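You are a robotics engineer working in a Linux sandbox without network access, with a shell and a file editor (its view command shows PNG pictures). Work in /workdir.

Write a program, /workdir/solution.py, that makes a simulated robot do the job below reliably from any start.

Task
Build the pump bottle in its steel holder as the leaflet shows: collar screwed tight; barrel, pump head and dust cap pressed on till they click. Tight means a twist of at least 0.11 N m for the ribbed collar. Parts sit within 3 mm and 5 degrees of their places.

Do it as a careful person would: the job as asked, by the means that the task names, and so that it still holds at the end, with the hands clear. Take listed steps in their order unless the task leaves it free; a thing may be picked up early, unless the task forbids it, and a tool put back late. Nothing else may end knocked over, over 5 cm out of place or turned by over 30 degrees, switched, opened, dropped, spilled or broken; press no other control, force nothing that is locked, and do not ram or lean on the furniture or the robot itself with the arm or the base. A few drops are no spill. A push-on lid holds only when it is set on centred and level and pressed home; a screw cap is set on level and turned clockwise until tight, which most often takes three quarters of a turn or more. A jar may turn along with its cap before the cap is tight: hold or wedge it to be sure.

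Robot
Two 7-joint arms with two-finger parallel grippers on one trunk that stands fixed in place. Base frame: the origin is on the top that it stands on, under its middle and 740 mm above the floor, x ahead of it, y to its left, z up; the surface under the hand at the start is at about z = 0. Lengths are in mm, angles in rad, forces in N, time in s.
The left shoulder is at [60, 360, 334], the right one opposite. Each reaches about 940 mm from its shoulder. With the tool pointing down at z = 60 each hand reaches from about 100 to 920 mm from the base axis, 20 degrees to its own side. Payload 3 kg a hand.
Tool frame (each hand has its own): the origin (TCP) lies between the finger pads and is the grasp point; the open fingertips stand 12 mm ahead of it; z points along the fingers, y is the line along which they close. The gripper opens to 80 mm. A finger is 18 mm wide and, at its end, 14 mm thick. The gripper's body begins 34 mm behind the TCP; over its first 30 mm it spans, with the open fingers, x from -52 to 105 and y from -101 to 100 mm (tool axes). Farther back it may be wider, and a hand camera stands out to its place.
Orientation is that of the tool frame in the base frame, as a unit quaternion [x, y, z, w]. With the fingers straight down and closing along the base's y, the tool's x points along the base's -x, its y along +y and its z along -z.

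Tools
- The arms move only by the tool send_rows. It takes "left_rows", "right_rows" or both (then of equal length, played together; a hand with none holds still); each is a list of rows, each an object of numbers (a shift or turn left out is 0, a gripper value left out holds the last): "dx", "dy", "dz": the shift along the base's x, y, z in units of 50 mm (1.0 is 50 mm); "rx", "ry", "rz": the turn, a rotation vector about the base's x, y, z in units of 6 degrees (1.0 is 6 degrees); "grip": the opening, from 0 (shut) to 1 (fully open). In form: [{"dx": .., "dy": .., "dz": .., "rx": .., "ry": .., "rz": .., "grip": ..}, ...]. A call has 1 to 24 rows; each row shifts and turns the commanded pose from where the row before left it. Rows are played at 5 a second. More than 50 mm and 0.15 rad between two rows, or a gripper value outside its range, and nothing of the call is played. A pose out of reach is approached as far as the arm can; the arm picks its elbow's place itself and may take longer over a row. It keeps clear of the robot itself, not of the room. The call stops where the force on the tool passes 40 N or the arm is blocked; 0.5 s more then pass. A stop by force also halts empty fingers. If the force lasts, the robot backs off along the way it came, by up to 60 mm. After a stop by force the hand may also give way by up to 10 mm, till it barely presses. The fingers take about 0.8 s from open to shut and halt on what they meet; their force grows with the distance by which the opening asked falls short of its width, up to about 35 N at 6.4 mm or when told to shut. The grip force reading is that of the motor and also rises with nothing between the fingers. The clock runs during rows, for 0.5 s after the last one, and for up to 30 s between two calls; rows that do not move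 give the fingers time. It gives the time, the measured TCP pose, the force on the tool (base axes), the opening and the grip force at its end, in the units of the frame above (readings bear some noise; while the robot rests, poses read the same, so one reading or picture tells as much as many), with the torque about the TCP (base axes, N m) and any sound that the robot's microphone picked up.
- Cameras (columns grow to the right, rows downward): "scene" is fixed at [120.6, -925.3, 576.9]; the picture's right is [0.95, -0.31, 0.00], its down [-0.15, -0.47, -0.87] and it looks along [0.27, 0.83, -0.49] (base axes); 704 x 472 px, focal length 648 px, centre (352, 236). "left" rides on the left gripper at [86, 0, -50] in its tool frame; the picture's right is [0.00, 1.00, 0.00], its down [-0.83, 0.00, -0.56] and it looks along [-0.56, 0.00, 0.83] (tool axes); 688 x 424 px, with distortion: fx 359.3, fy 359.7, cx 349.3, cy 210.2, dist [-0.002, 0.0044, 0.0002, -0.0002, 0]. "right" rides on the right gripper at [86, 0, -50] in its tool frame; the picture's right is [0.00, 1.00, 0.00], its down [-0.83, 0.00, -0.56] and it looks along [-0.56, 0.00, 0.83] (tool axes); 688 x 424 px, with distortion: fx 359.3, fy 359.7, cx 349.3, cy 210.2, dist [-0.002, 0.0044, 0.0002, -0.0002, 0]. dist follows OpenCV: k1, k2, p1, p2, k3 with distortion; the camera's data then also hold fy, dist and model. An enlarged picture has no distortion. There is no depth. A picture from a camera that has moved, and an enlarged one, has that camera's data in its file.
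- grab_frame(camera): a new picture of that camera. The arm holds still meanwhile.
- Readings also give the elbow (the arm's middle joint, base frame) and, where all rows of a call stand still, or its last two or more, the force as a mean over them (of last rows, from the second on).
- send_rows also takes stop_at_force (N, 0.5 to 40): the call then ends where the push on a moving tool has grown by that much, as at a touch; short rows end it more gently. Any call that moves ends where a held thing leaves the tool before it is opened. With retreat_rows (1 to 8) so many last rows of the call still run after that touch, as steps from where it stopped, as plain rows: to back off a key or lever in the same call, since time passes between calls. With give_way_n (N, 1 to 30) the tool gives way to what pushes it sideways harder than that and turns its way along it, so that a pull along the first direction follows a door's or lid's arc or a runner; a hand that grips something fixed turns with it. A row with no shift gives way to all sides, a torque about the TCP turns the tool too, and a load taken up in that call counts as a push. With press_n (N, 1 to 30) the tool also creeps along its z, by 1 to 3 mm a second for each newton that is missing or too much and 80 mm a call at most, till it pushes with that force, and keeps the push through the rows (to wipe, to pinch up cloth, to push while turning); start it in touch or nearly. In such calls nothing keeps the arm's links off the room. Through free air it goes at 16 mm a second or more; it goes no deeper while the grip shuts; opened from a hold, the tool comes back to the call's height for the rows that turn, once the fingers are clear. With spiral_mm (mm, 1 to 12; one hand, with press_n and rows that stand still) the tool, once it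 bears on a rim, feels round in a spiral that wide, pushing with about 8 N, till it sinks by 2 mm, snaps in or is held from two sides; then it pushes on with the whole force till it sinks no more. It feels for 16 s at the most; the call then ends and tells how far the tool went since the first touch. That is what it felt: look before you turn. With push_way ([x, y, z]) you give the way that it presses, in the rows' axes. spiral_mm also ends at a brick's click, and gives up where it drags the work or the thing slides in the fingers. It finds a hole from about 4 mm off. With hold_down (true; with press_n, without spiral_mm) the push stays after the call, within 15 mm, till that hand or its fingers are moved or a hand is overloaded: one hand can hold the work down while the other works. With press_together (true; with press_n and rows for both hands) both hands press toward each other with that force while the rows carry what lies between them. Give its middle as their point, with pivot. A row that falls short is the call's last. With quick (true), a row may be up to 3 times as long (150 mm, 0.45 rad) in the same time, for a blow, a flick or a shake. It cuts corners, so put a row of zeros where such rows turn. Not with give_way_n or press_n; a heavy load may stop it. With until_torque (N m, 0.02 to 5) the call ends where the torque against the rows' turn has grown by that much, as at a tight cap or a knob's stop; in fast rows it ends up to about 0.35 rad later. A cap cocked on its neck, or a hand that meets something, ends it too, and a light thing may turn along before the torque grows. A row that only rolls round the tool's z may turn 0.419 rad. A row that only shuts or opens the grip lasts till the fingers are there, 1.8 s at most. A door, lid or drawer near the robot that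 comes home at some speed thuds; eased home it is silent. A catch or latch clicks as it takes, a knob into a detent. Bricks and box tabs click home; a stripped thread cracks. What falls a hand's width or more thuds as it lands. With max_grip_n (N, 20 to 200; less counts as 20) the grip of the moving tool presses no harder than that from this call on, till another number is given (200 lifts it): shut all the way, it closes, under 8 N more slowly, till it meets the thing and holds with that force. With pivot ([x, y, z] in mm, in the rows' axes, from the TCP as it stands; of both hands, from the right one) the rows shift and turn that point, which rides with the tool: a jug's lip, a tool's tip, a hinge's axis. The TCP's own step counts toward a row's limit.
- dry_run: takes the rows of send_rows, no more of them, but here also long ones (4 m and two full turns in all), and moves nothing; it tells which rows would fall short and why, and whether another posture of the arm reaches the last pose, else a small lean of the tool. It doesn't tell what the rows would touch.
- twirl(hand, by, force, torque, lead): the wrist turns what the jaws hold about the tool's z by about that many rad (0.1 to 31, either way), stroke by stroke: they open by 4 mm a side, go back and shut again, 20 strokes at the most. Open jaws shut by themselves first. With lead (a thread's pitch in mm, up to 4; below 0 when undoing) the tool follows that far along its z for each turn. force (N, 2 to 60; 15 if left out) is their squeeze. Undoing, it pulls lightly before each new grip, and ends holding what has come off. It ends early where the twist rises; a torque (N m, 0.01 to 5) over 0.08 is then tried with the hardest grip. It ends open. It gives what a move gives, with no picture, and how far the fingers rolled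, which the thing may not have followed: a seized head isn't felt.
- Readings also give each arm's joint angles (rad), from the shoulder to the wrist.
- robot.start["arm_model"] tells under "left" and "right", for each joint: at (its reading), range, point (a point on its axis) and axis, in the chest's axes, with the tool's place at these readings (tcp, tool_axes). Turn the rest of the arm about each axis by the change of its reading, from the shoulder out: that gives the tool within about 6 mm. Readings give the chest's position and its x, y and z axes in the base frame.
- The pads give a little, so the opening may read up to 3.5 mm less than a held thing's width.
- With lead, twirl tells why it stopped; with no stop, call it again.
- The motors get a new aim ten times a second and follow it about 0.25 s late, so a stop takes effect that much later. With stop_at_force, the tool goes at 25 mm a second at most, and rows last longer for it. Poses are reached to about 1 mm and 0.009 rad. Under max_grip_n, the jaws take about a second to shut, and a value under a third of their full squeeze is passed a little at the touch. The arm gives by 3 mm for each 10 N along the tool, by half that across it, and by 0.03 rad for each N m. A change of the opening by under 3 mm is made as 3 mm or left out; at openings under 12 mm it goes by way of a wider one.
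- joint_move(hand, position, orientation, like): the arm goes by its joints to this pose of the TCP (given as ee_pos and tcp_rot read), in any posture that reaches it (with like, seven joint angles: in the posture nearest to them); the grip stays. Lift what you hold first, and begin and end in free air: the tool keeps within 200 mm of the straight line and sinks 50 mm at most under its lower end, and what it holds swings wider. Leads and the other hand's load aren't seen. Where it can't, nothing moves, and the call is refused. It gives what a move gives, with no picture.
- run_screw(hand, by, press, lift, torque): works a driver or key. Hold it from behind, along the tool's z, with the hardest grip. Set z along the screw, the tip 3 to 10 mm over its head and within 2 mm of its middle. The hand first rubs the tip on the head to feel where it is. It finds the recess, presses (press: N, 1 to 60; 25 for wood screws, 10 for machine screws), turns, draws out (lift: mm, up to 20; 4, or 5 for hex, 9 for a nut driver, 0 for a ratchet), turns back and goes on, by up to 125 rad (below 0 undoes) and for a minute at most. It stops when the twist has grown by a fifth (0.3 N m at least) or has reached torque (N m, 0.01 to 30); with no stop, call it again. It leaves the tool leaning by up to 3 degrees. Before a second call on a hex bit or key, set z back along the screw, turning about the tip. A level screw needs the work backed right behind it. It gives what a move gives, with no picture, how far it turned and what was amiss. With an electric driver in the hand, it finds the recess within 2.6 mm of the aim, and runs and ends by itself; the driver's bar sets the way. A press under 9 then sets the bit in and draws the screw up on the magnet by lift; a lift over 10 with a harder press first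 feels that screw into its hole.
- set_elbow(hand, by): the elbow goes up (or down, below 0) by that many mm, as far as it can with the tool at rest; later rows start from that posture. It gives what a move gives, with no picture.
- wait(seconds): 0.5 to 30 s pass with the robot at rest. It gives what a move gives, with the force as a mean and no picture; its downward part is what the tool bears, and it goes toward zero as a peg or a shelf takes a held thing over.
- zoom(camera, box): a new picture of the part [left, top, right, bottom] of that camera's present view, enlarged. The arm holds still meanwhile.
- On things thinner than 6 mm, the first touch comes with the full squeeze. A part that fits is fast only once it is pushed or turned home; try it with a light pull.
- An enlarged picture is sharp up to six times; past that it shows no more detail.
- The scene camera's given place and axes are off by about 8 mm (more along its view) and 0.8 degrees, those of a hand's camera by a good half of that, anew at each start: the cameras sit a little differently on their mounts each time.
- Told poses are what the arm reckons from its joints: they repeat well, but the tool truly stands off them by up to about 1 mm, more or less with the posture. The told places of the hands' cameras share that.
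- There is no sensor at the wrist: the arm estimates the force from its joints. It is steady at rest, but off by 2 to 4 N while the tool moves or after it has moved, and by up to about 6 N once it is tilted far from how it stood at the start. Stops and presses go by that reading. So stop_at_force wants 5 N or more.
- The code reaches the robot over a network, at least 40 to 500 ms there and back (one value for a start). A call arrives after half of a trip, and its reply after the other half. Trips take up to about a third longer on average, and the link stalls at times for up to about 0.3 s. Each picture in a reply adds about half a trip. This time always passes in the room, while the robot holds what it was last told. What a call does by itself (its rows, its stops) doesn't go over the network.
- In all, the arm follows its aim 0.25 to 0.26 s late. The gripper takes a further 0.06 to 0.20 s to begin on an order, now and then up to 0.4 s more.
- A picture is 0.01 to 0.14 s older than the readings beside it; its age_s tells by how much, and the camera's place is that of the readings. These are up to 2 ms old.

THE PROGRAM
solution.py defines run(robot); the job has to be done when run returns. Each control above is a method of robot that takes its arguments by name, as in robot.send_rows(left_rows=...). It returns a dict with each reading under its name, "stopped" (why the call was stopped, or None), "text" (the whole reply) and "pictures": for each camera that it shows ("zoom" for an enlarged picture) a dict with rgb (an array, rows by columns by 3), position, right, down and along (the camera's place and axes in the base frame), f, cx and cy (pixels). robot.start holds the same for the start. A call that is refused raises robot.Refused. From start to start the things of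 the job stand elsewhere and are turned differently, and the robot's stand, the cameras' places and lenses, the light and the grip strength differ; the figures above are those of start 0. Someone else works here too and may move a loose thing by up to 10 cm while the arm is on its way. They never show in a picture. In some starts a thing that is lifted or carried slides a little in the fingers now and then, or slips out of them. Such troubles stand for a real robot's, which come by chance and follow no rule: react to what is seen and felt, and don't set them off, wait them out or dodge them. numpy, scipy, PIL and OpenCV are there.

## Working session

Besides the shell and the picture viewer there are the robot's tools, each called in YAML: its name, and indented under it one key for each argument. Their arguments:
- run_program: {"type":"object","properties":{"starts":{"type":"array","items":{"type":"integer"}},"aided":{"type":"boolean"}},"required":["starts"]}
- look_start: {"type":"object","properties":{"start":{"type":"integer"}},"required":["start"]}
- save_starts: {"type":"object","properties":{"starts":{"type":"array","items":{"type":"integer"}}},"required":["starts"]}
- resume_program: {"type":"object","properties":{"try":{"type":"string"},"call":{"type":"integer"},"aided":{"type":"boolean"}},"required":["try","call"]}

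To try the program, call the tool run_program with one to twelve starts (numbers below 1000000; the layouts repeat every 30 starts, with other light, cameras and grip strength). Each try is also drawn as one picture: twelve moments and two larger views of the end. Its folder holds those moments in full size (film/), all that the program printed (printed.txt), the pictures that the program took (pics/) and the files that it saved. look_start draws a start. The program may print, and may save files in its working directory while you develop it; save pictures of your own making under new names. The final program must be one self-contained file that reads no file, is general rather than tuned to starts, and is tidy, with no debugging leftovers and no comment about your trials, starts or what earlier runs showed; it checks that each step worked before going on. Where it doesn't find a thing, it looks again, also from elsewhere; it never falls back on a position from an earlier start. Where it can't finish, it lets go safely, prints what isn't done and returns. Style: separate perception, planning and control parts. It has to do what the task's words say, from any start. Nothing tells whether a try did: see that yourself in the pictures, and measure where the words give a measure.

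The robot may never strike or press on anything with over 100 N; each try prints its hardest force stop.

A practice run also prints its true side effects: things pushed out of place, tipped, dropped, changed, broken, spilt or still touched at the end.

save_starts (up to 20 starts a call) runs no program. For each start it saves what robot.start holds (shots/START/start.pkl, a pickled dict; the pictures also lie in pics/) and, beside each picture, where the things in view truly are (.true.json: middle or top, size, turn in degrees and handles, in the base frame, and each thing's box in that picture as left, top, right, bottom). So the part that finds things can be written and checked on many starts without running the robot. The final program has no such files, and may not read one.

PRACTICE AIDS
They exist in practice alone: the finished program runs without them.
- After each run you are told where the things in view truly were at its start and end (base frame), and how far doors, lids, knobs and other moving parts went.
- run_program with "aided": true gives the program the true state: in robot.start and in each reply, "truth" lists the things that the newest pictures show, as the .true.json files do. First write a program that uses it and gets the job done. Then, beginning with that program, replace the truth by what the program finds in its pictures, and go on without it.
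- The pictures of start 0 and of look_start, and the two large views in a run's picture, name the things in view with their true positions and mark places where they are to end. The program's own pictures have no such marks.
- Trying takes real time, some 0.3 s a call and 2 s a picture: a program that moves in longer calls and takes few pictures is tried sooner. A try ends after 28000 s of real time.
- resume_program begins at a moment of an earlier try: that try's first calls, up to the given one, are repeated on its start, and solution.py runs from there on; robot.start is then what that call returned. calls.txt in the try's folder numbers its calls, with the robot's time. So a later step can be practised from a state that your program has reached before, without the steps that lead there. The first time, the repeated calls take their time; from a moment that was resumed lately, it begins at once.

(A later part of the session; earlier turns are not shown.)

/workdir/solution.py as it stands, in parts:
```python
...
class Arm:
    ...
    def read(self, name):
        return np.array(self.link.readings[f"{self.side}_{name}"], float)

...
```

run_program:
  starts: [378,362,385,372,365,375,380,361]

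```text
start 378: the program ran to its end; ended at 803 s after 590 calls; force stops 0; side effects: none; picture: runs/051_start378/film.png
truly, at the start (base frame, mm): steel bottle holder middle [377.0, -140.0, 18.0], turned 73.0 degrees; bottle foot middle [327.0, -40.0, 24.0], turned -90.0 degrees; piston middle [248.0, -193.0, 15.0], turned -174.0 degrees; pump middle [291.0, 11.0, 32.0], turned 151.0 degrees; frosted barrel middle [412.0, -50.0, 29.0], turned 168.0 degrees; ribbed collar middle [352.0, -339.0, 21.0], turned -96.0 degrees; pump head middle [493.0, -19.0, 22.0], turned -26.0 degrees; dust cap middle [487.0, -348.0, 27.0], turned 82.0 degrees; pump bottle leaflet middle [629.0, -170.0, 133.0], turned -90.0 degrees; pump kit board middle [387.0, -170.0, 12.0], turned -90.0 degrees
truly, at the end (base frame, mm): steel bottle holder middle [378.0, -141.0, 18.0], turned 72.0 degrees; bottle foot middle [378.0, -142.0, 34.0], turned -172.0 degrees; piston middle [378.0, -142.0, 50.0], turned 87.0 degrees; pump middle [378.0, -142.0, 130.0], turned 68.0 degrees; frosted barrel middle [378.0, -142.0, 82.0], turned -65.0 degrees; ribbed collar middle [378.0, -142.0, 127.0], turned 8.0 degrees; pump head middle [377.0, -144.0, 149.0], turned -27.0 degrees; dust cap middle [378.0, -142.0, 151.0], turned 79.0 degrees
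The foot is in place.
The piston is in place.
Setback: the barrel has left the fingers.
The barrel is in place.
The pump is in place.
The collar is in place.
The head is in place.
The cap is in place.
The bottle is built.

start 362: the program ran to its end; ended at 779 s after 533 calls; force stops 0; side effects: none; picture: runs/051_start362/film.png
truly, at the start (base frame, mm): steel bottle holder middle [323.0, -107.0, 18.0], turned 178.0 degrees; bottle foot middle [375.0, 6.0, 24.0], turned -111.0 degrees; piston middle [246.0, 28.0, 14.0], turned -123.0 degrees; pump middle [368.0, -278.0, 32.0], turned 100.0 degrees; frosted barrel middle [488.0, -112.0, 29.0], turned 177.0 degrees; ribbed collar middle [296.0, -315.0, 21.0], turned -101.0 degrees; pump head middle [500.0, -245.0, 22.0], turned 75.0 degrees; dust cap middle [375.0, -210.0, 27.0], turned 13.0 degrees; pump bottle leaflet middle [629.0, -120.0, 133.0], turned -90.0 degrees; pump kit board middle [387.0, -120.0, 12.0], turned -90.0 degrees
truly, at the end (base frame, mm): steel bottle holder middle [323.0, -108.0, 18.0], turned 178.0 degrees; bottle foot middle [324.0, -109.0, 34.0], turned 165.0 degrees; piston middle [323.0, -109.0, 50.0], turned 151.0 degrees; pump middle [324.0, -109.0, 130.0], turned 16.0 degrees; frosted barrel middle [324.0, -109.0, 82.0], turned -28.0 degrees; ribbed collar middle [324.0, -109.0, 127.0], turned -5.0 degrees; pump head middle [326.0, -109.0, 150.0], turned 75.0 degrees; dust cap middle [324.0, -109.0, 151.0], turned 12.0 degrees
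The foot is in place.
The piston is in place.
The barrel is in place.
The pump is in place.
The collar is in place.
The head is in place.
The cap is in place.
The bottle is built.

start 385: the program ran to its end; ended at 1022 s after 673 calls; force stops 0; side effects: none; picture: runs/051_start385/film.png
truly, at the start (base frame, mm): steel bottle holder middle [310.0, -282.0, 18.0], turned 5.0 degrees; bottle foot middle [404.0, -115.0, 24.0], turned 35.0 degrees; piston middle [297.0, -35.0, 14.0], turned 173.0 degrees; pump middle [284.0, -403.0, 32.0], turned 123.0 degrees; frosted barrel middle [481.0, -334.0, 29.0], turned -156.0 degrees; ribbed collar middle [376.0, -374.0, 21.0], turned 76.0 degrees; pump head middle [464.0, -432.0, 22.0], turned -78.0 degrees; dust cap middle [419.0, -525.0, 27.0], turned 18.0 degrees; pump kit board middle [383.0, -320.0, 12.0], turned -90.0 degrees; pump bottle leaflet middle [629.0, -320.0, 133.0], turned -90.0 degrees
truly, at the end (base frame, mm): steel bottle holder middle [312.0, -284.0, 18.0], turned 4.0 degrees; bottle foot middle [312.0, -284.0, 34.0], turned -48.0 degrees; piston middle [312.0, -285.0, 50.0], turned 84.0 degrees; pump middle [313.0, -285.0, 130.0], turned 39.0 degrees; frosted barrel middle [312.0, -285.0, 82.0], turned -15.0 degrees; ribbed collar middle [312.0, -285.0, 127.0], turned 172.0 degrees; pump head middle [311.0, -285.0, 149.0], turned -78.0 degrees; dust cap middle [312.0, -285.0, 151.0], turned 19.0 degrees
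The foot is in place.
The piston is in place.
The barrel is in place.
The pump is in place.
The collar is in place.
The head is in place.
The cap is in place.
The bottle is built.

start 372: the program ran to its end; ended at 1047 s after 688 calls; force stops 0; side effects: none; picture: runs/051_start372/film.png
truly, at the start (base frame, mm): steel bottle holder middle [272.0, -275.0, 18.0], turned -40.0 degrees; bottle foot middle [427.0, -63.0, 24.0], turned 114.0 degrees; piston middle [295.0, 6.0, 16.0], turned 28.0 degrees; pump middle [247.0, -429.0, 32.0], turned 20.0 degrees; frosted barrel middle [363.0, -158.0, 29.0], turned -174.0 degrees; ribbed collar middle [314.0, -445.0, 21.0], turned 43.0 degrees; pump head middle [384.0, -336.0, 22.0], turned -173.0 degrees; dust cap middle [399.0, -456.0, 27.0], turned -23.0 degrees; pump bottle leaflet middle [579.0, -270.0, 133.0], turned -90.0 degrees; pump kit board middle [337.0, -270.0, 12.0], turned -90.0 degrees
truly, at the end (base frame, mm): steel bottle holder middle [272.0, -276.0, 18.0], turned -40.0 degrees; bottle foot middle [273.0, -276.0, 34.0], turned 31.0 degrees; piston middle [273.0, -276.0, 50.0], turned -56.0 degrees; pump middle [273.0, -277.0, 130.0], turned -65.0 degrees; frosted barrel middle [273.0, -276.0, 82.0], turned 62.0 degrees; ribbed collar middle [273.0, -276.0, 127.0], turned -42.0 degrees; pump head middle [273.0, -275.0, 149.0], turned -173.0 degrees; dust cap middle [273.0, -276.0, 151.0], turned -24.0 degrees
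The foot is in place.
The piston is in place.
Setback: the barrel is not where it was looked for.
The barrel is in place.
The pump is in place.
The collar is in place.
The head is in place.
The cap is in place.
The bottle is built.

start 365: the program ran to its end; ended at 735 s after 463 calls; force stops 0; side effects: none; picture: runs/051_start365/film.png
truly, at the start (base frame, mm): steel bottle holder middle [278.0, -15.0, 18.0], turned -180.0 degrees; bottle foot middle [249.0, -168.0, 24.0], turned 82.0 degrees; piston middle [171.0, -23.0, 16.0], turned 6.0 degrees; pump middle [317.0, -278.0, 32.0], turned -85.0 degrees; frosted barrel middle [334.0, -138.0, 29.0], turned -56.0 degrees; ribbed collar middle [187.0, -119.0, 21.0], turned -89.0 degrees; pump head middle [379.0, 12.0, 22.0], turned 74.0 degrees; dust cap middle [379.0, -267.0, 27.0], turned 140.0 degrees; pump bottle leaflet middle [529.0, -70.0, 133.0], turned -90.0 degrees; pump kit board middle [287.0, -70.0, 12.0], turned -90.0 degrees
truly, at the end (base frame, mm): steel bottle holder middle [280.0, -15.0, 18.0], turned 180.0 degrees; bottle foot middle [280.0, -15.0, 34.0], turned -7.0 degrees; piston middle [281.0, -15.0, 50.0], turned -83.0 degrees; pump middle [281.0, -15.0, 130.0], turned -177.0 degrees; frosted barrel middle [280.0, -15.0, 82.0], turned -24.0 degrees; ribbed collar middle [280.0, -15.0, 127.0], turned 2.0 degrees; pump head middle [283.0, -16.0, 150.0], turned 75.0 degrees; dust cap middle [280.0, -15.0, 151.0], turned 140.0 degrees
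The foot is in place.
The piston is in place.
The barrel is in place.
The pump is in place.
The collar is in place.
The head is in place.
The cap is in place.
The bottle is built.

start 375: the program ran to its end; ended at 1004 s after 616 calls; force stops 0; side effects: none; picture: runs/051_start375/film.png
truly, at the start (base frame, mm): steel bottle holder middle [316.0, -230.0, 18.0], turned 113.0 degrees; bottle foot middle [281.0, -87.0, 24.0], turned 34.0 degrees; piston middle [326.0, -3.0, 16.0], turned -77.0 degrees; pump middle [294.0, -145.0, 32.0], turned -6.0 degrees; frosted barrel middle [479.0, -294.0, 29.0], turned -113.0 degrees; ribbed collar middle [292.0, -451.0, 21.0], turned 87.0 degrees; pump head middle [474.0, -424.0, 22.0], turned -114.0 degrees; dust cap middle [442.0, -475.0, 27.0], turned -90.0 degrees; pump bottle leaflet middle [634.0, -263.0, 133.0], turned -89.0 degrees; pump kit board middle [387.0, -270.0, 12.0], turned -90.0 degrees
truly, at the end (base frame, mm): steel bottle holder middle [316.0, -231.0, 18.0], turned 112.0 degrees; bottle foot middle [316.0, -232.0, 34.0], turned -55.0 degrees; piston middle [316.0, -232.0, 50.0], turned -167.0 degrees; pump middle [316.0, -232.0, 130.0], turned -99.0 degrees; frosted barrel middle [316.0, -232.0, 82.0], turned 57.0 degrees; ribbed collar middle [316.0, -232.0, 127.0], turned 175.0 degrees; pump head middle [314.0, -232.0, 149.0], turned -116.0 degrees; dust cap middle [316.0, -232.0, 151.0], turned -90.0 degrees
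The foot is in place.
The piston is in place.
The barrel is in place.
The pump is in place.
The collar is in place.
The head is in place.
The cap is in place.
The bottle is built.

start 380: the program ran to its end; ended at 854 s after 486 calls; force stops 0; side effects: none; picture: runs/051_start380/film.png
truly, at the start (base frame, mm): steel bottle holder middle [233.0, -206.0, 18.0], turned 41.0 degrees; bottle foot middle [254.0, -101.0, 24.0], turned -105.0 degrees; piston middle [267.0, 45.0, 16.0], turned 149.0 degrees; pump middle [234.0, -345.0, 32.0], turned -74.0 degrees; frosted barrel middle [356.0, -30.0, 29.0], turned 66.0 degrees; ribbed collar middle [328.0, -327.0, 21.0], turned 127.0 degrees; pump head middle [416.0, -247.0, 22.0], turned 44.0 degrees; dust cap middle [392.0, -375.0, 27.0], turned -90.0 degrees; pump bottle leaflet middle [581.0, -210.0, 133.0], turned -90.0 degrees; pump kit board middle [337.0, -170.0, 12.0], turned -90.0 degrees
truly, at the end (base frame, mm): steel bottle holder middle [234.0, -207.0, 18.0], turned 41.0 degrees; bottle foot middle [234.0, -208.0, 34.0], turned 167.0 degrees; piston middle [233.0, -208.0, 50.0], turned 62.0 degrees; pump middle [234.0, -208.0, 130.0], turned -171.0 degrees; frosted barrel middle [234.0, -208.0, 82.0], turned 6.0 degrees; ribbed collar middle [234.0, -208.0, 127.0], turned -141.0 degrees; pump head middle [235.0, -209.0, 149.0], turned 45.0 degrees; dust cap middle [234.0, -208.0, 151.0], turned -110.0 degrees
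The foot is in place.
The piston is in place.
The barrel is in place.
The pump is in place.
The collar is in place.
The head is in place.
The cap is in place.
The bottle is built.

start 361: the program ran to its end; ended at 872 s after 597 calls; force stops 0; side effects: none; picture: runs/051_start361/film.png
truly, at the start (base frame, mm): steel bottle holder middle [281.0, -227.0, 18.0], turned 104.0 degrees; bottle foot middle [236.0, -135.0, 24.0], turned -134.0 degrees; piston middle [269.0, 17.0, 16.0], turned -56.0 degrees; pump middle [238.0, -305.0, 32.0], turned 152.0 degrees; frosted barrel middle [335.0, -116.0, 29.0], turned -85.0 degrees; ribbed collar middle [225.0, -412.0, 21.0], turned -3.0 degrees; pump head middle [399.0, -355.0, 22.0], turned 135.0 degrees; dust cap middle [326.0, -421.0, 27.0], turned -109.0 degrees; pump bottle leaflet middle [529.0, -220.0, 133.0], turned -90.0 degrees; pump kit board middle [287.0, -220.0, 12.0], turned -90.0 degrees
truly, at the end (base frame, mm): steel bottle holder middle [283.0, -229.0, 18.0], turned 103.0 degrees; bottle foot middle [283.0, -230.0, 34.0], turned 137.0 degrees; piston middle [282.0, -230.0, 50.0], turned -145.0 degrees; pump middle [282.0, -230.0, 130.0], turned 64.0 degrees; frosted barrel middle [283.0, -230.0, 82.0], turned 19.0 degrees; ribbed collar middle [283.0, -230.0, 127.0], turned 127.0 degrees; pump head middle [284.0, -229.0, 150.0], turned 134.0 degrees; dust cap middle [283.0, -230.0, 151.0], turned -108.0 degrees
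The foot is in place.
The piston is in place.
The barrel is in place.
The pump is in place.
The collar is in place.
The head is in place.
The cap is in place.
The bottle is built.
```

```bash
cd /workdir && cmp solution.py final_v2.py && echo same && python - <<'EOF'
import cv2,numpy as np,glob
tiles=[]
for s in (378,362,385,372,365,375,380,361):
    fs=sorted(glob.glob('runs/051_start%d/pics/*_zoom.png'%s),key=lambda f:int(f.split('/')[-1].split('_')[0]))
    im=cv2.imread(fs[-1]); im=cv2.resize(im,(460,284)); cv2.putText(im,str(s),(6,22),0,0.7,(0,0,255),2); tiles.append(im)
tiles.append(np.zeros_like(tiles[0]))
cv2.imwrite('/tmp/m.png',np.vstack([np.hstack(tiles[i:i+3]) for i in (0,3,6)]))
EOF
```

```text
same
```

View /tmp/m.png

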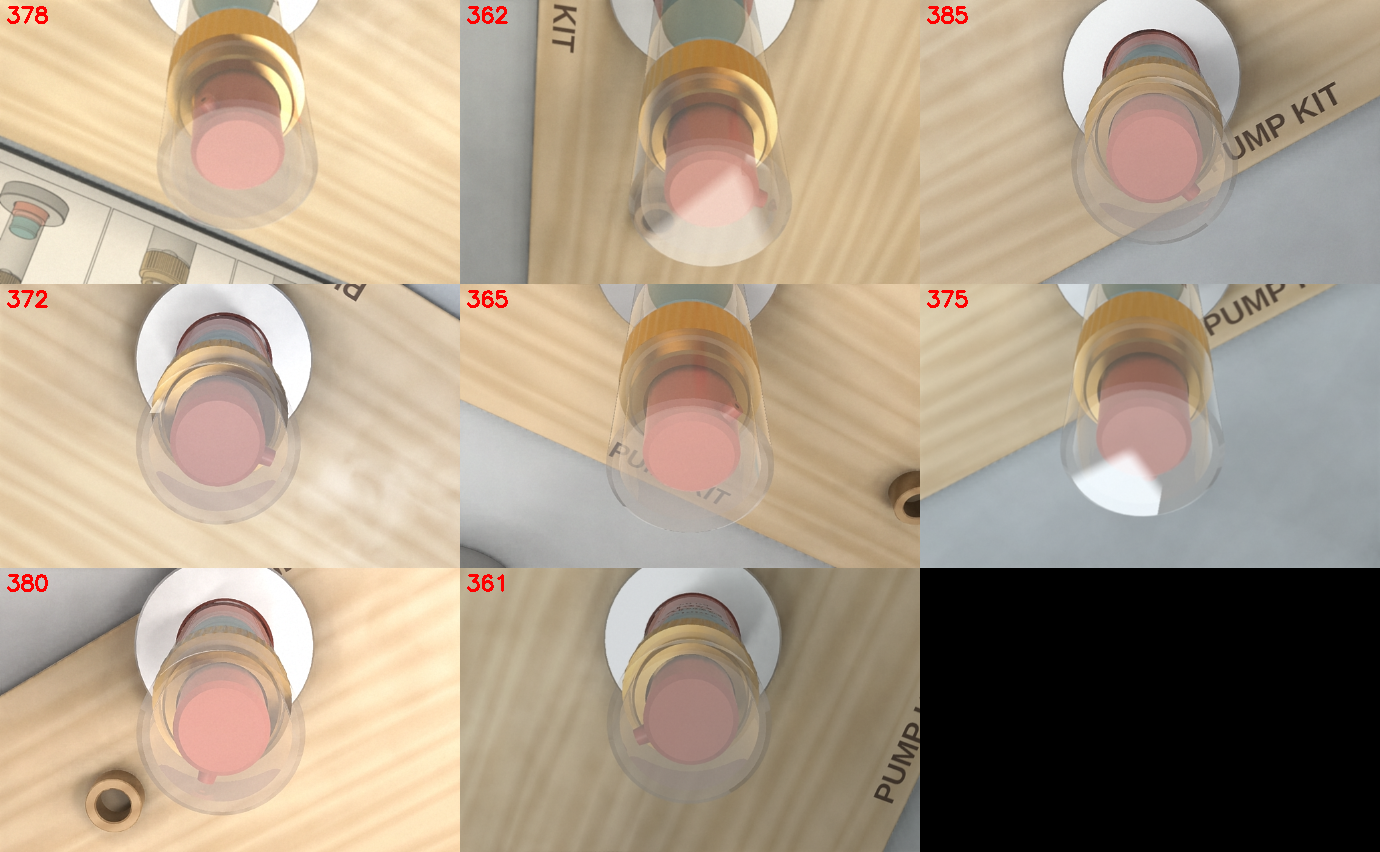

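run_program:
  starts: [393,397,400,404,407,413,416,419]

```text
start 393: the program ran to its end; ended at 663 s after 495 calls; force stops 0; side effects: none; picture: runs/052_start393/film.png
truly, at the start (base frame, mm): steel bottle holder middle [363.0, -269.0, 18.0], turned 92.0 degrees; bottle foot middle [313.0, -96.0, 24.0], turned -112.0 degrees; piston middle [274.0, -272.0, 16.0], turned -63.0 degrees; pump middle [381.0, -85.0, 32.0], turned 98.0 degrees; frosted barrel middle [483.0, -269.0, 29.0], turned 40.0 degrees; ribbed collar middle [302.0, -166.0, 21.0], turned -81.0 degrees; pump head middle [411.0, -373.0, 22.0], turned -38.0 degrees; dust cap middle [326.0, -382.0, 27.0], turned -107.0 degrees; pump bottle leaflet middle [629.0, -220.0, 133.0], turned -90.0 degrees; pump kit board middle [387.0, -220.0, 12.0], turned -90.0 degrees
truly, at the end (base frame, mm): steel bottle holder middle [364.0, -270.0, 18.0], turned 92.0 degrees; bottle foot middle [364.0, -271.0, 34.0], turned 162.0 degrees; piston middle [364.0, -271.0, 50.0], turned -148.0 degrees; pump middle [364.0, -271.0, 130.0], turned 10.0 degrees; frosted barrel middle [364.0, -271.0, 82.0], turned 17.0 degrees; ribbed collar middle [364.0, -271.0, 127.0], turned 10.0 degrees; pump head middle [363.0, -272.0, 150.0], turned -39.0 degrees; dust cap middle [364.0, -271.0, 151.0], turned -107.0 degrees
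The foot is in place.
The piston is in place.
The barrel is in place.
The pump is in place.
The collar is in place.
The head is in place.
The cap is in place.
The bottle is built.

start 397: the program ran to its end; ended at 661 s after 463 calls; force stops 0; side effects: none; picture: runs/052_start397/film.png
truly, at the start (base frame, mm): steel bottle holder middle [289.0, -202.0, 18.0], turned 112.0 degrees; bottle foot middle [373.0, -100.0, 24.0], turned 7.0 degrees; piston middle [435.0, 113.0, 7.0], turned -125.0 degrees; pump middle [350.0, -363.0, 32.0], turned -169.0 degrees; frosted barrel middle [437.0, -70.0, 54.0], turned -90.0 degrees; ribbed collar middle [311.0, -422.0, 21.0], turned 63.0 degrees; pump head middle [461.0, -266.0, 22.0], turned 81.0 degrees; dust cap middle [289.0, -310.0, 27.0], turned 19.0 degrees; pump bottle leaflet middle [629.0, -220.0, 133.0], turned -90.0 degrees; pump kit board middle [387.0, -220.0, 12.0], turned -90.0 degrees
truly, at the end (base frame, mm): steel bottle holder middle [290.0, -204.0, 18.0], turned 111.0 degrees; bottle foot middle [290.0, -205.0, 34.0], turned -86.0 degrees; piston middle [290.0, -205.0, 50.0], turned 142.0 degrees; pump middle [290.0, -205.0, 130.0], turned 96.0 degrees; frosted barrel middle [290.0, -205.0, 82.0], turned 176.0 degrees; ribbed collar middle [290.0, -205.0, 127.0], turned 149.0 degrees; pump head middle [292.0, -206.0, 149.0], turned 81.0 degrees; dust cap middle [290.0, -205.0, 151.0], turned 19.0 degrees
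The foot is in place.
The piston is in place.
The barrel is in place.
The pump is in place.
The collar is in place.
The head is in place.
The cap is in place.
The bottle is built.

start 400: the program ran to its end; ended at 917 s after 591 calls; force stops 0; side effects: none; picture: runs/052_start400/film.png
truly, at the start (base frame, mm): steel bottle holder middle [267.0, -81.0, 18.0], turned -175.0 degrees; bottle foot middle [207.0, 67.0, 24.0], turned -31.0 degrees; piston middle [174.0, -72.0, 16.0], turned 93.0 degrees; pump middle [216.0, -266.0, 32.0], turned -23.0 degrees; frosted barrel middle [383.0, -3.0, 29.0], turned 7.0 degrees; ribbed collar middle [278.0, -294.0, 21.0], turned 77.0 degrees; pump head middle [372.0, -218.0, 22.0], turned -64.0 degrees; dust cap middle [250.0, -197.0, 27.0], turned -178.0 degrees; pump bottle leaflet middle [529.0, -120.0, 133.0], turned -90.0 degrees; pump kit board middle [287.0, -120.0, 12.0], turned -90.0 degrees
truly, at the end (base frame, mm): steel bottle holder middle [268.0, -82.0, 18.0], turned -175.0 degrees; bottle foot middle [268.0, -83.0, 34.0], turned -117.0 degrees; piston middle [268.0, -83.0, 50.0], turned 7.0 degrees; pump middle [268.0, -83.0, 130.0], turned 0.0 degrees; frosted barrel middle [268.0, -83.0, 82.0], turned 109.0 degrees; ribbed collar middle [268.0, -83.0, 127.0], turned 168.0 degrees; pump head middle [267.0, -83.0, 149.0], turned -64.0 degrees; dust cap middle [268.0, -83.0, 151.0], turned -178.0 degrees
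The foot is in place.
The piston is in place.
The barrel is in place.
Setback: the pump has moved.
The pump is in place.
The collar is in place.
The head is in place.
The cap is in place.
The bottle is built.

start 404: the program ran to its end; ended at 896 s after 574 calls; force stops 0; side effects: none; picture: runs/052_start404/film.png
truly, at the start (base frame, mm): steel bottle holder middle [187.0, -78.0, 18.0], turned 178.0 degrees; bottle foot middle [341.0, 34.0, 24.0], turned -69.0 degrees; piston middle [174.0, 72.0, 16.0], turned 97.0 degrees; pump middle [302.0, -340.0, 32.0], turned 131.0 degrees; frosted barrel middle [375.0, -202.0, 29.0], turned -30.0 degrees; ribbed collar middle [270.0, -274.0, 21.0], turned -22.0 degrees; pump head middle [321.0, -85.0, 22.0], turned 102.0 degrees; dust cap middle [224.0, -340.0, 27.0], turned -58.0 degrees; pump bottle leaflet middle [529.0, -170.0, 133.0], turned -90.0 degrees; pump kit board middle [285.0, -163.0, 12.0], turned -91.0 degrees
truly, at the end (base frame, mm): steel bottle holder middle [188.0, -80.0, 18.0], turned 178.0 degrees; bottle foot middle [188.0, -80.0, 34.0], turned -153.0 degrees; piston middle [188.0, -80.0, 50.0], turned 16.0 degrees; pump middle [189.0, -81.0, 130.0], turned 45.0 degrees; frosted barrel middle [188.0, -80.0, 82.0], turned 65.0 degrees; ribbed collar middle [188.0, -80.0, 127.0], turned 73.0 degrees; pump head middle [191.0, -80.0, 149.0], turned 102.0 degrees; dust cap middle [188.0, -80.0, 151.0], turned -58.0 degrees
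The foot is in place.
The piston is in place.
The barrel is in place.
The pump is in place.
The collar is in place.
The head is in place.
The cap is in place.
The bottle is built.

start 407: the program ran to its end; ended at 739 s after 495 calls; force stops 0; side effects: none; picture: runs/052_start407/film.png
truly, at the start (base frame, mm): steel bottle holder middle [230.0, -189.0, 18.0], turned 63.0 degrees; bottle foot middle [360.0, -22.0, 24.0], turned -68.0 degrees; piston middle [433.0, 17.0, 16.0], turned -145.0 degrees; pump middle [323.0, -198.0, 32.0], turned -43.0 degrees; frosted barrel middle [401.0, -124.0, 29.0], turned -106.0 degrees; ribbed collar middle [234.0, -289.0, 21.0], turned 110.0 degrees; pump head middle [446.0, -340.0, 22.0], turned -147.0 degrees; dust cap middle [316.0, -284.0, 27.0], turned 105.0 degrees; pump bottle leaflet middle [579.0, -220.0, 133.0], turned -90.0 degrees; pump kit board middle [337.0, -220.0, 12.0], turned -90.0 degrees
truly, at the end (base frame, mm): steel bottle holder middle [231.0, -191.0, 18.0], turned 63.0 degrees; bottle foot middle [231.0, -191.0, 34.0], turned -156.0 degrees; piston middle [231.0, -192.0, 50.0], turned 128.0 degrees; pump middle [231.0, -192.0, 130.0], turned -131.0 degrees; frosted barrel middle [231.0, -191.0, 82.0], turned 72.0 degrees; ribbed collar middle [231.0, -191.0, 127.0], turned -159.0 degrees; pump head middle [230.0, -191.0, 149.0], turned -136.0 degrees; dust cap middle [231.0, -191.0, 151.0], turned 106.0 degrees
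The foot is in place.
The piston is in place.
The barrel is in place.
The pump is in place.
The collar is in place.
The head is in place.
The cap is in place.
The bottle is built.

start 413: the program ran to its end; ended at 752 s after 519 calls; force stops 0; side effects: none; picture: runs/052_start413/film.png
truly, at the start (base frame, mm): steel bottle holder middle [230.0, -200.0, 18.0], turned -146.0 degrees; bottle foot middle [261.0, -93.0, 24.0], turned 81.0 degrees; piston middle [392.0, 72.0, 16.0], turned 66.0 degrees; pump middle [227.0, -321.0, 32.0], turned -64.0 degrees; frosted barrel middle [435.0, -44.0, 29.0], turned -12.0 degrees; ribbed collar middle [341.0, -367.0, 21.0], turned -10.0 degrees; pump head middle [411.0, -122.0, 22.0], turned 16.0 degrees; dust cap middle [446.0, -341.0, 27.0], turned -99.0 degrees; pump bottle leaflet middle [582.0, -198.0, 133.0], turned -90.0 degrees; pump kit board middle [337.0, -170.0, 12.0], turned -90.0 degrees
truly, at the end (base frame, mm): steel bottle holder middle [231.0, -201.0, 18.0], turned -146.0 degrees; bottle foot middle [231.0, -202.0, 34.0], turned -10.0 degrees; piston middle [231.0, -202.0, 50.0], turned -25.0 degrees; pump middle [231.0, -201.0, 130.0], turned -150.0 degrees; frosted barrel middle [231.0, -202.0, 82.0], turned 13.0 degrees; ribbed collar middle [231.0, -202.0, 127.0], turned 80.0 degrees; pump head middle [232.0, -203.0, 150.0], turned 19.0 degrees; dust cap middle [231.0, -202.0, 151.0], turned -179.0 degrees
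The foot is in place.
The piston is in place.
The barrel is in place.
The pump is in place.
The collar is in place.
The head is in place.
The cap is in place.
The bottle is built.

start 416: the program ran to its end; ended at 722 s after 510 calls; force stops 0; side effects: none; picture: runs/052_start416/film.png
truly, at the start (base frame, mm): steel bottle holder middle [267.0, -105.0, 18.0], turned -6.0 degrees; bottle foot middle [197.0, 3.0, 24.0], turned 166.0 degrees; piston middle [162.0, -156.0, 16.0], turned 65.0 degrees; pump middle [195.0, -252.0, 32.0], turned -57.0 degrees; frosted barrel middle [345.0, 19.0, 29.0], turned -165.0 degrees; ribbed collar middle [279.0, -196.0, 21.0], turned 147.0 degrees; pump head middle [398.0, -251.0, 22.0], turned -28.0 degrees; dust cap middle [180.0, -319.0, 27.0], turned -167.0 degrees; pump bottle leaflet middle [531.0, -161.0, 133.0], turned -90.0 degrees; pump kit board middle [284.0, -121.0, 12.0], turned -90.0 degrees
truly, at the end (base frame, mm): steel bottle holder middle [267.0, -107.0, 18.0], turned -6.0 degrees; bottle foot middle [268.0, -107.0, 34.0], turned 79.0 degrees; piston middle [267.0, -107.0, 50.0], turned -20.0 degrees; pump middle [268.0, -108.0, 130.0], turned -144.0 degrees; frosted barrel middle [268.0, -107.0, 82.0], turned -17.0 degrees; ribbed collar middle [268.0, -108.0, 127.0], turned -118.0 degrees; pump head middle [267.0, -110.0, 150.0], turned -35.0 degrees; dust cap middle [268.0, -108.0, 151.0], turned 93.0 degrees
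The foot is in place.
The piston is in place.
The barrel is in place.
The pump is in place.
The collar is in place.
The head is in place.
The cap is in place.
The bottle is built.

start 419: the program ran to its end; ended at 1046 s after 647 calls; force stops 0; side effects: none; picture: runs/052_start419/film.png
truly, at the start (base frame, mm): steel bottle holder middle [291.0, -207.0, 18.0], turned 103.0 degrees; bottle foot middle [328.0, -111.0, 24.0], turned -91.0 degrees; piston middle [265.0, 26.0, 16.0], turned 109.0 degrees; pump middle [284.0, -375.0, 32.0], turned -143.0 degrees; frosted barrel middle [486.0, -194.0, 29.0], turned -27.0 degrees; ribbed collar middle [355.0, -291.0, 21.0], turned 96.0 degrees; pump head middle [417.0, -97.0, 22.0], turned 126.0 degrees; dust cap middle [481.0, -413.0, 27.0], turned -8.0 degrees; pump bottle leaflet middle [630.0, -153.0, 133.0], turned -90.0 degrees; pump kit board middle [383.0, -209.0, 12.0], turned -91.0 degrees
truly, at the end (base frame, mm): steel bottle holder middle [292.0, -209.0, 18.0], turned 103.0 degrees; bottle foot middle [292.0, -210.0, 34.0], turned -175.0 degrees; piston middle [292.0, -210.0, 50.0], turned 25.0 degrees; pump middle [292.0, -210.0, 130.0], turned 142.0 degrees; frosted barrel middle [292.0, -210.0, 82.0], turned -174.0 degrees; ribbed collar middle [292.0, -210.0, 127.0], turned -166.0 degrees; pump head middle [293.0, -209.0, 149.0], turned 126.0 degrees; dust cap middle [292.0, -210.0, 151.0], turned -8.0 degrees
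The foot is in place.
The piston is in place.
The barrel is in place.
Setback: the pump has left the fingers.
The pump is in place.
The collar is in place.
The head is in place.
The cap is in place.
The bottle is built.
```

```bash
cd /workdir && cmp solution.py final_v2.py && cmp solution.py runs/052_start419/solution.py && echo "solution.py is the tested file"; grep -nE "open\(|pickle|truth|DEV|imwrite|imread|/workdir|TODO|start [0-9]" solution.py; grep -n "print(" solution.py; awk 'length>120' solution.py | wc -l; python - <<'EOF'
import ast,re,cv2,numpy as np,glob
src=open('solution.py').read(); t=ast.parse(src)
names=[n.name for n in ast.walk(t) if isinstance(n,(ast.FunctionDef,ast.ClassDef))]+[a.asname or a.name for n in ast.walk(t) if isinstance(n,(ast.Import,ast.ImportFrom)) for a in n.names]
print('unused:',[n for n in set(names) if len(re.findall(r'\b%s\b'%re.escape(n),src))<2])
tiles=[]
for s in (393,397,400,404,407,413,416,419):
    fs=sorted(glob.glob('runs/052_start%d/pics/*_zoom.png'%s),key=lambda f:int(f.split('/')[-1].split('_')[0]))
    im=cv2.resize(cv2.imread(fs[-1]),(460,284)); cv2.putText(im,str(s),(6,22),0,0.7,(0,0,255),2); tiles.append(im)
tiles.append(np.zeros_like(tiles[0]))
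cv2.imwrite('/tmp/m.png',np.vstack([np.hstack(tiles[i:i+3]) for i in (0,3,6)]))
EOF
```

```text
solution.py is the tested file
1918:                print(f"Setback: {setback}.")
1925:        print("Not done: " + "; ".join(self.faults) + "." if self.faults else "The bottle is built.")
1968:        print(f"The {kind.name} is in place.")
0
unused: ['run']
```

View /tmp/m.png

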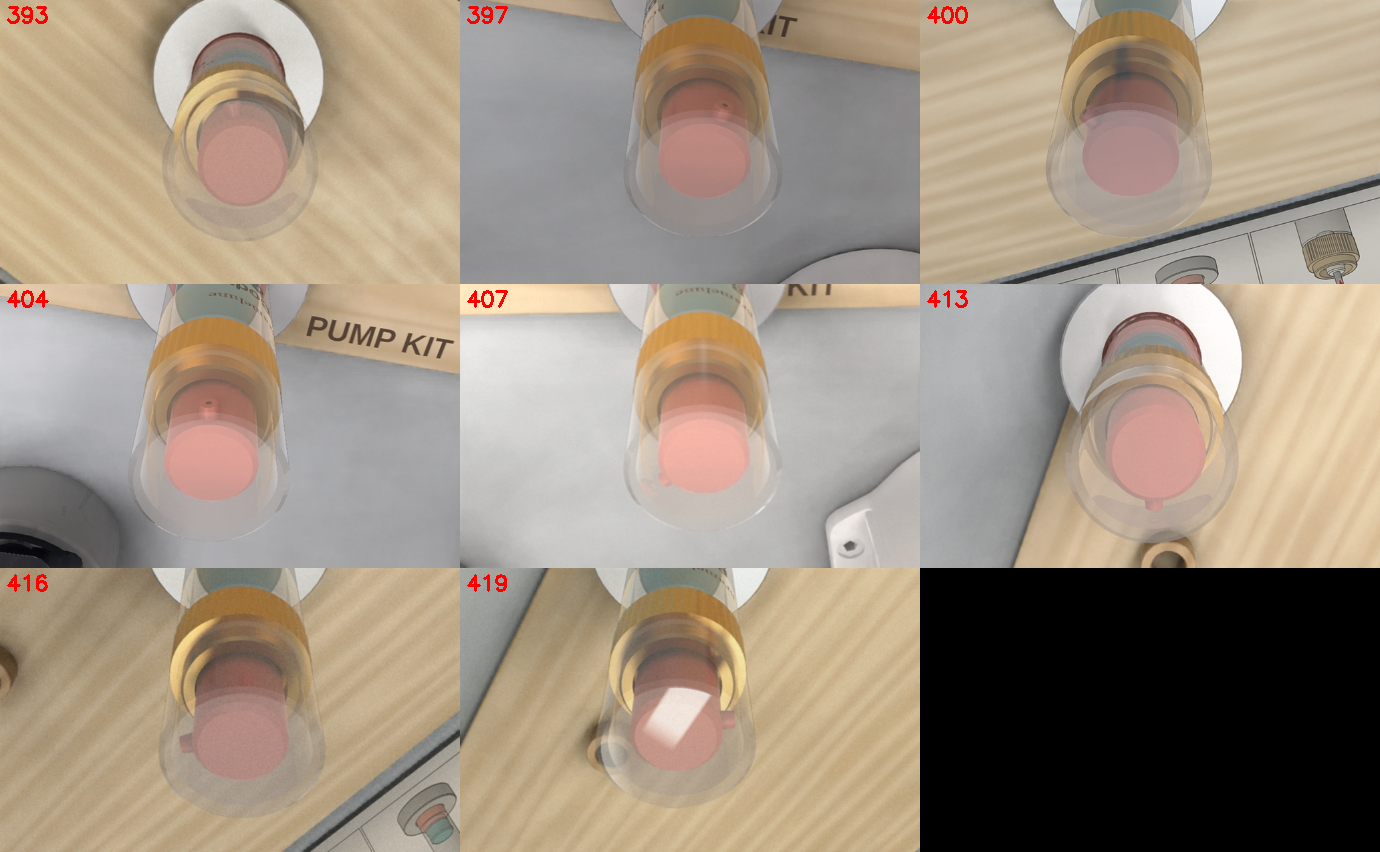

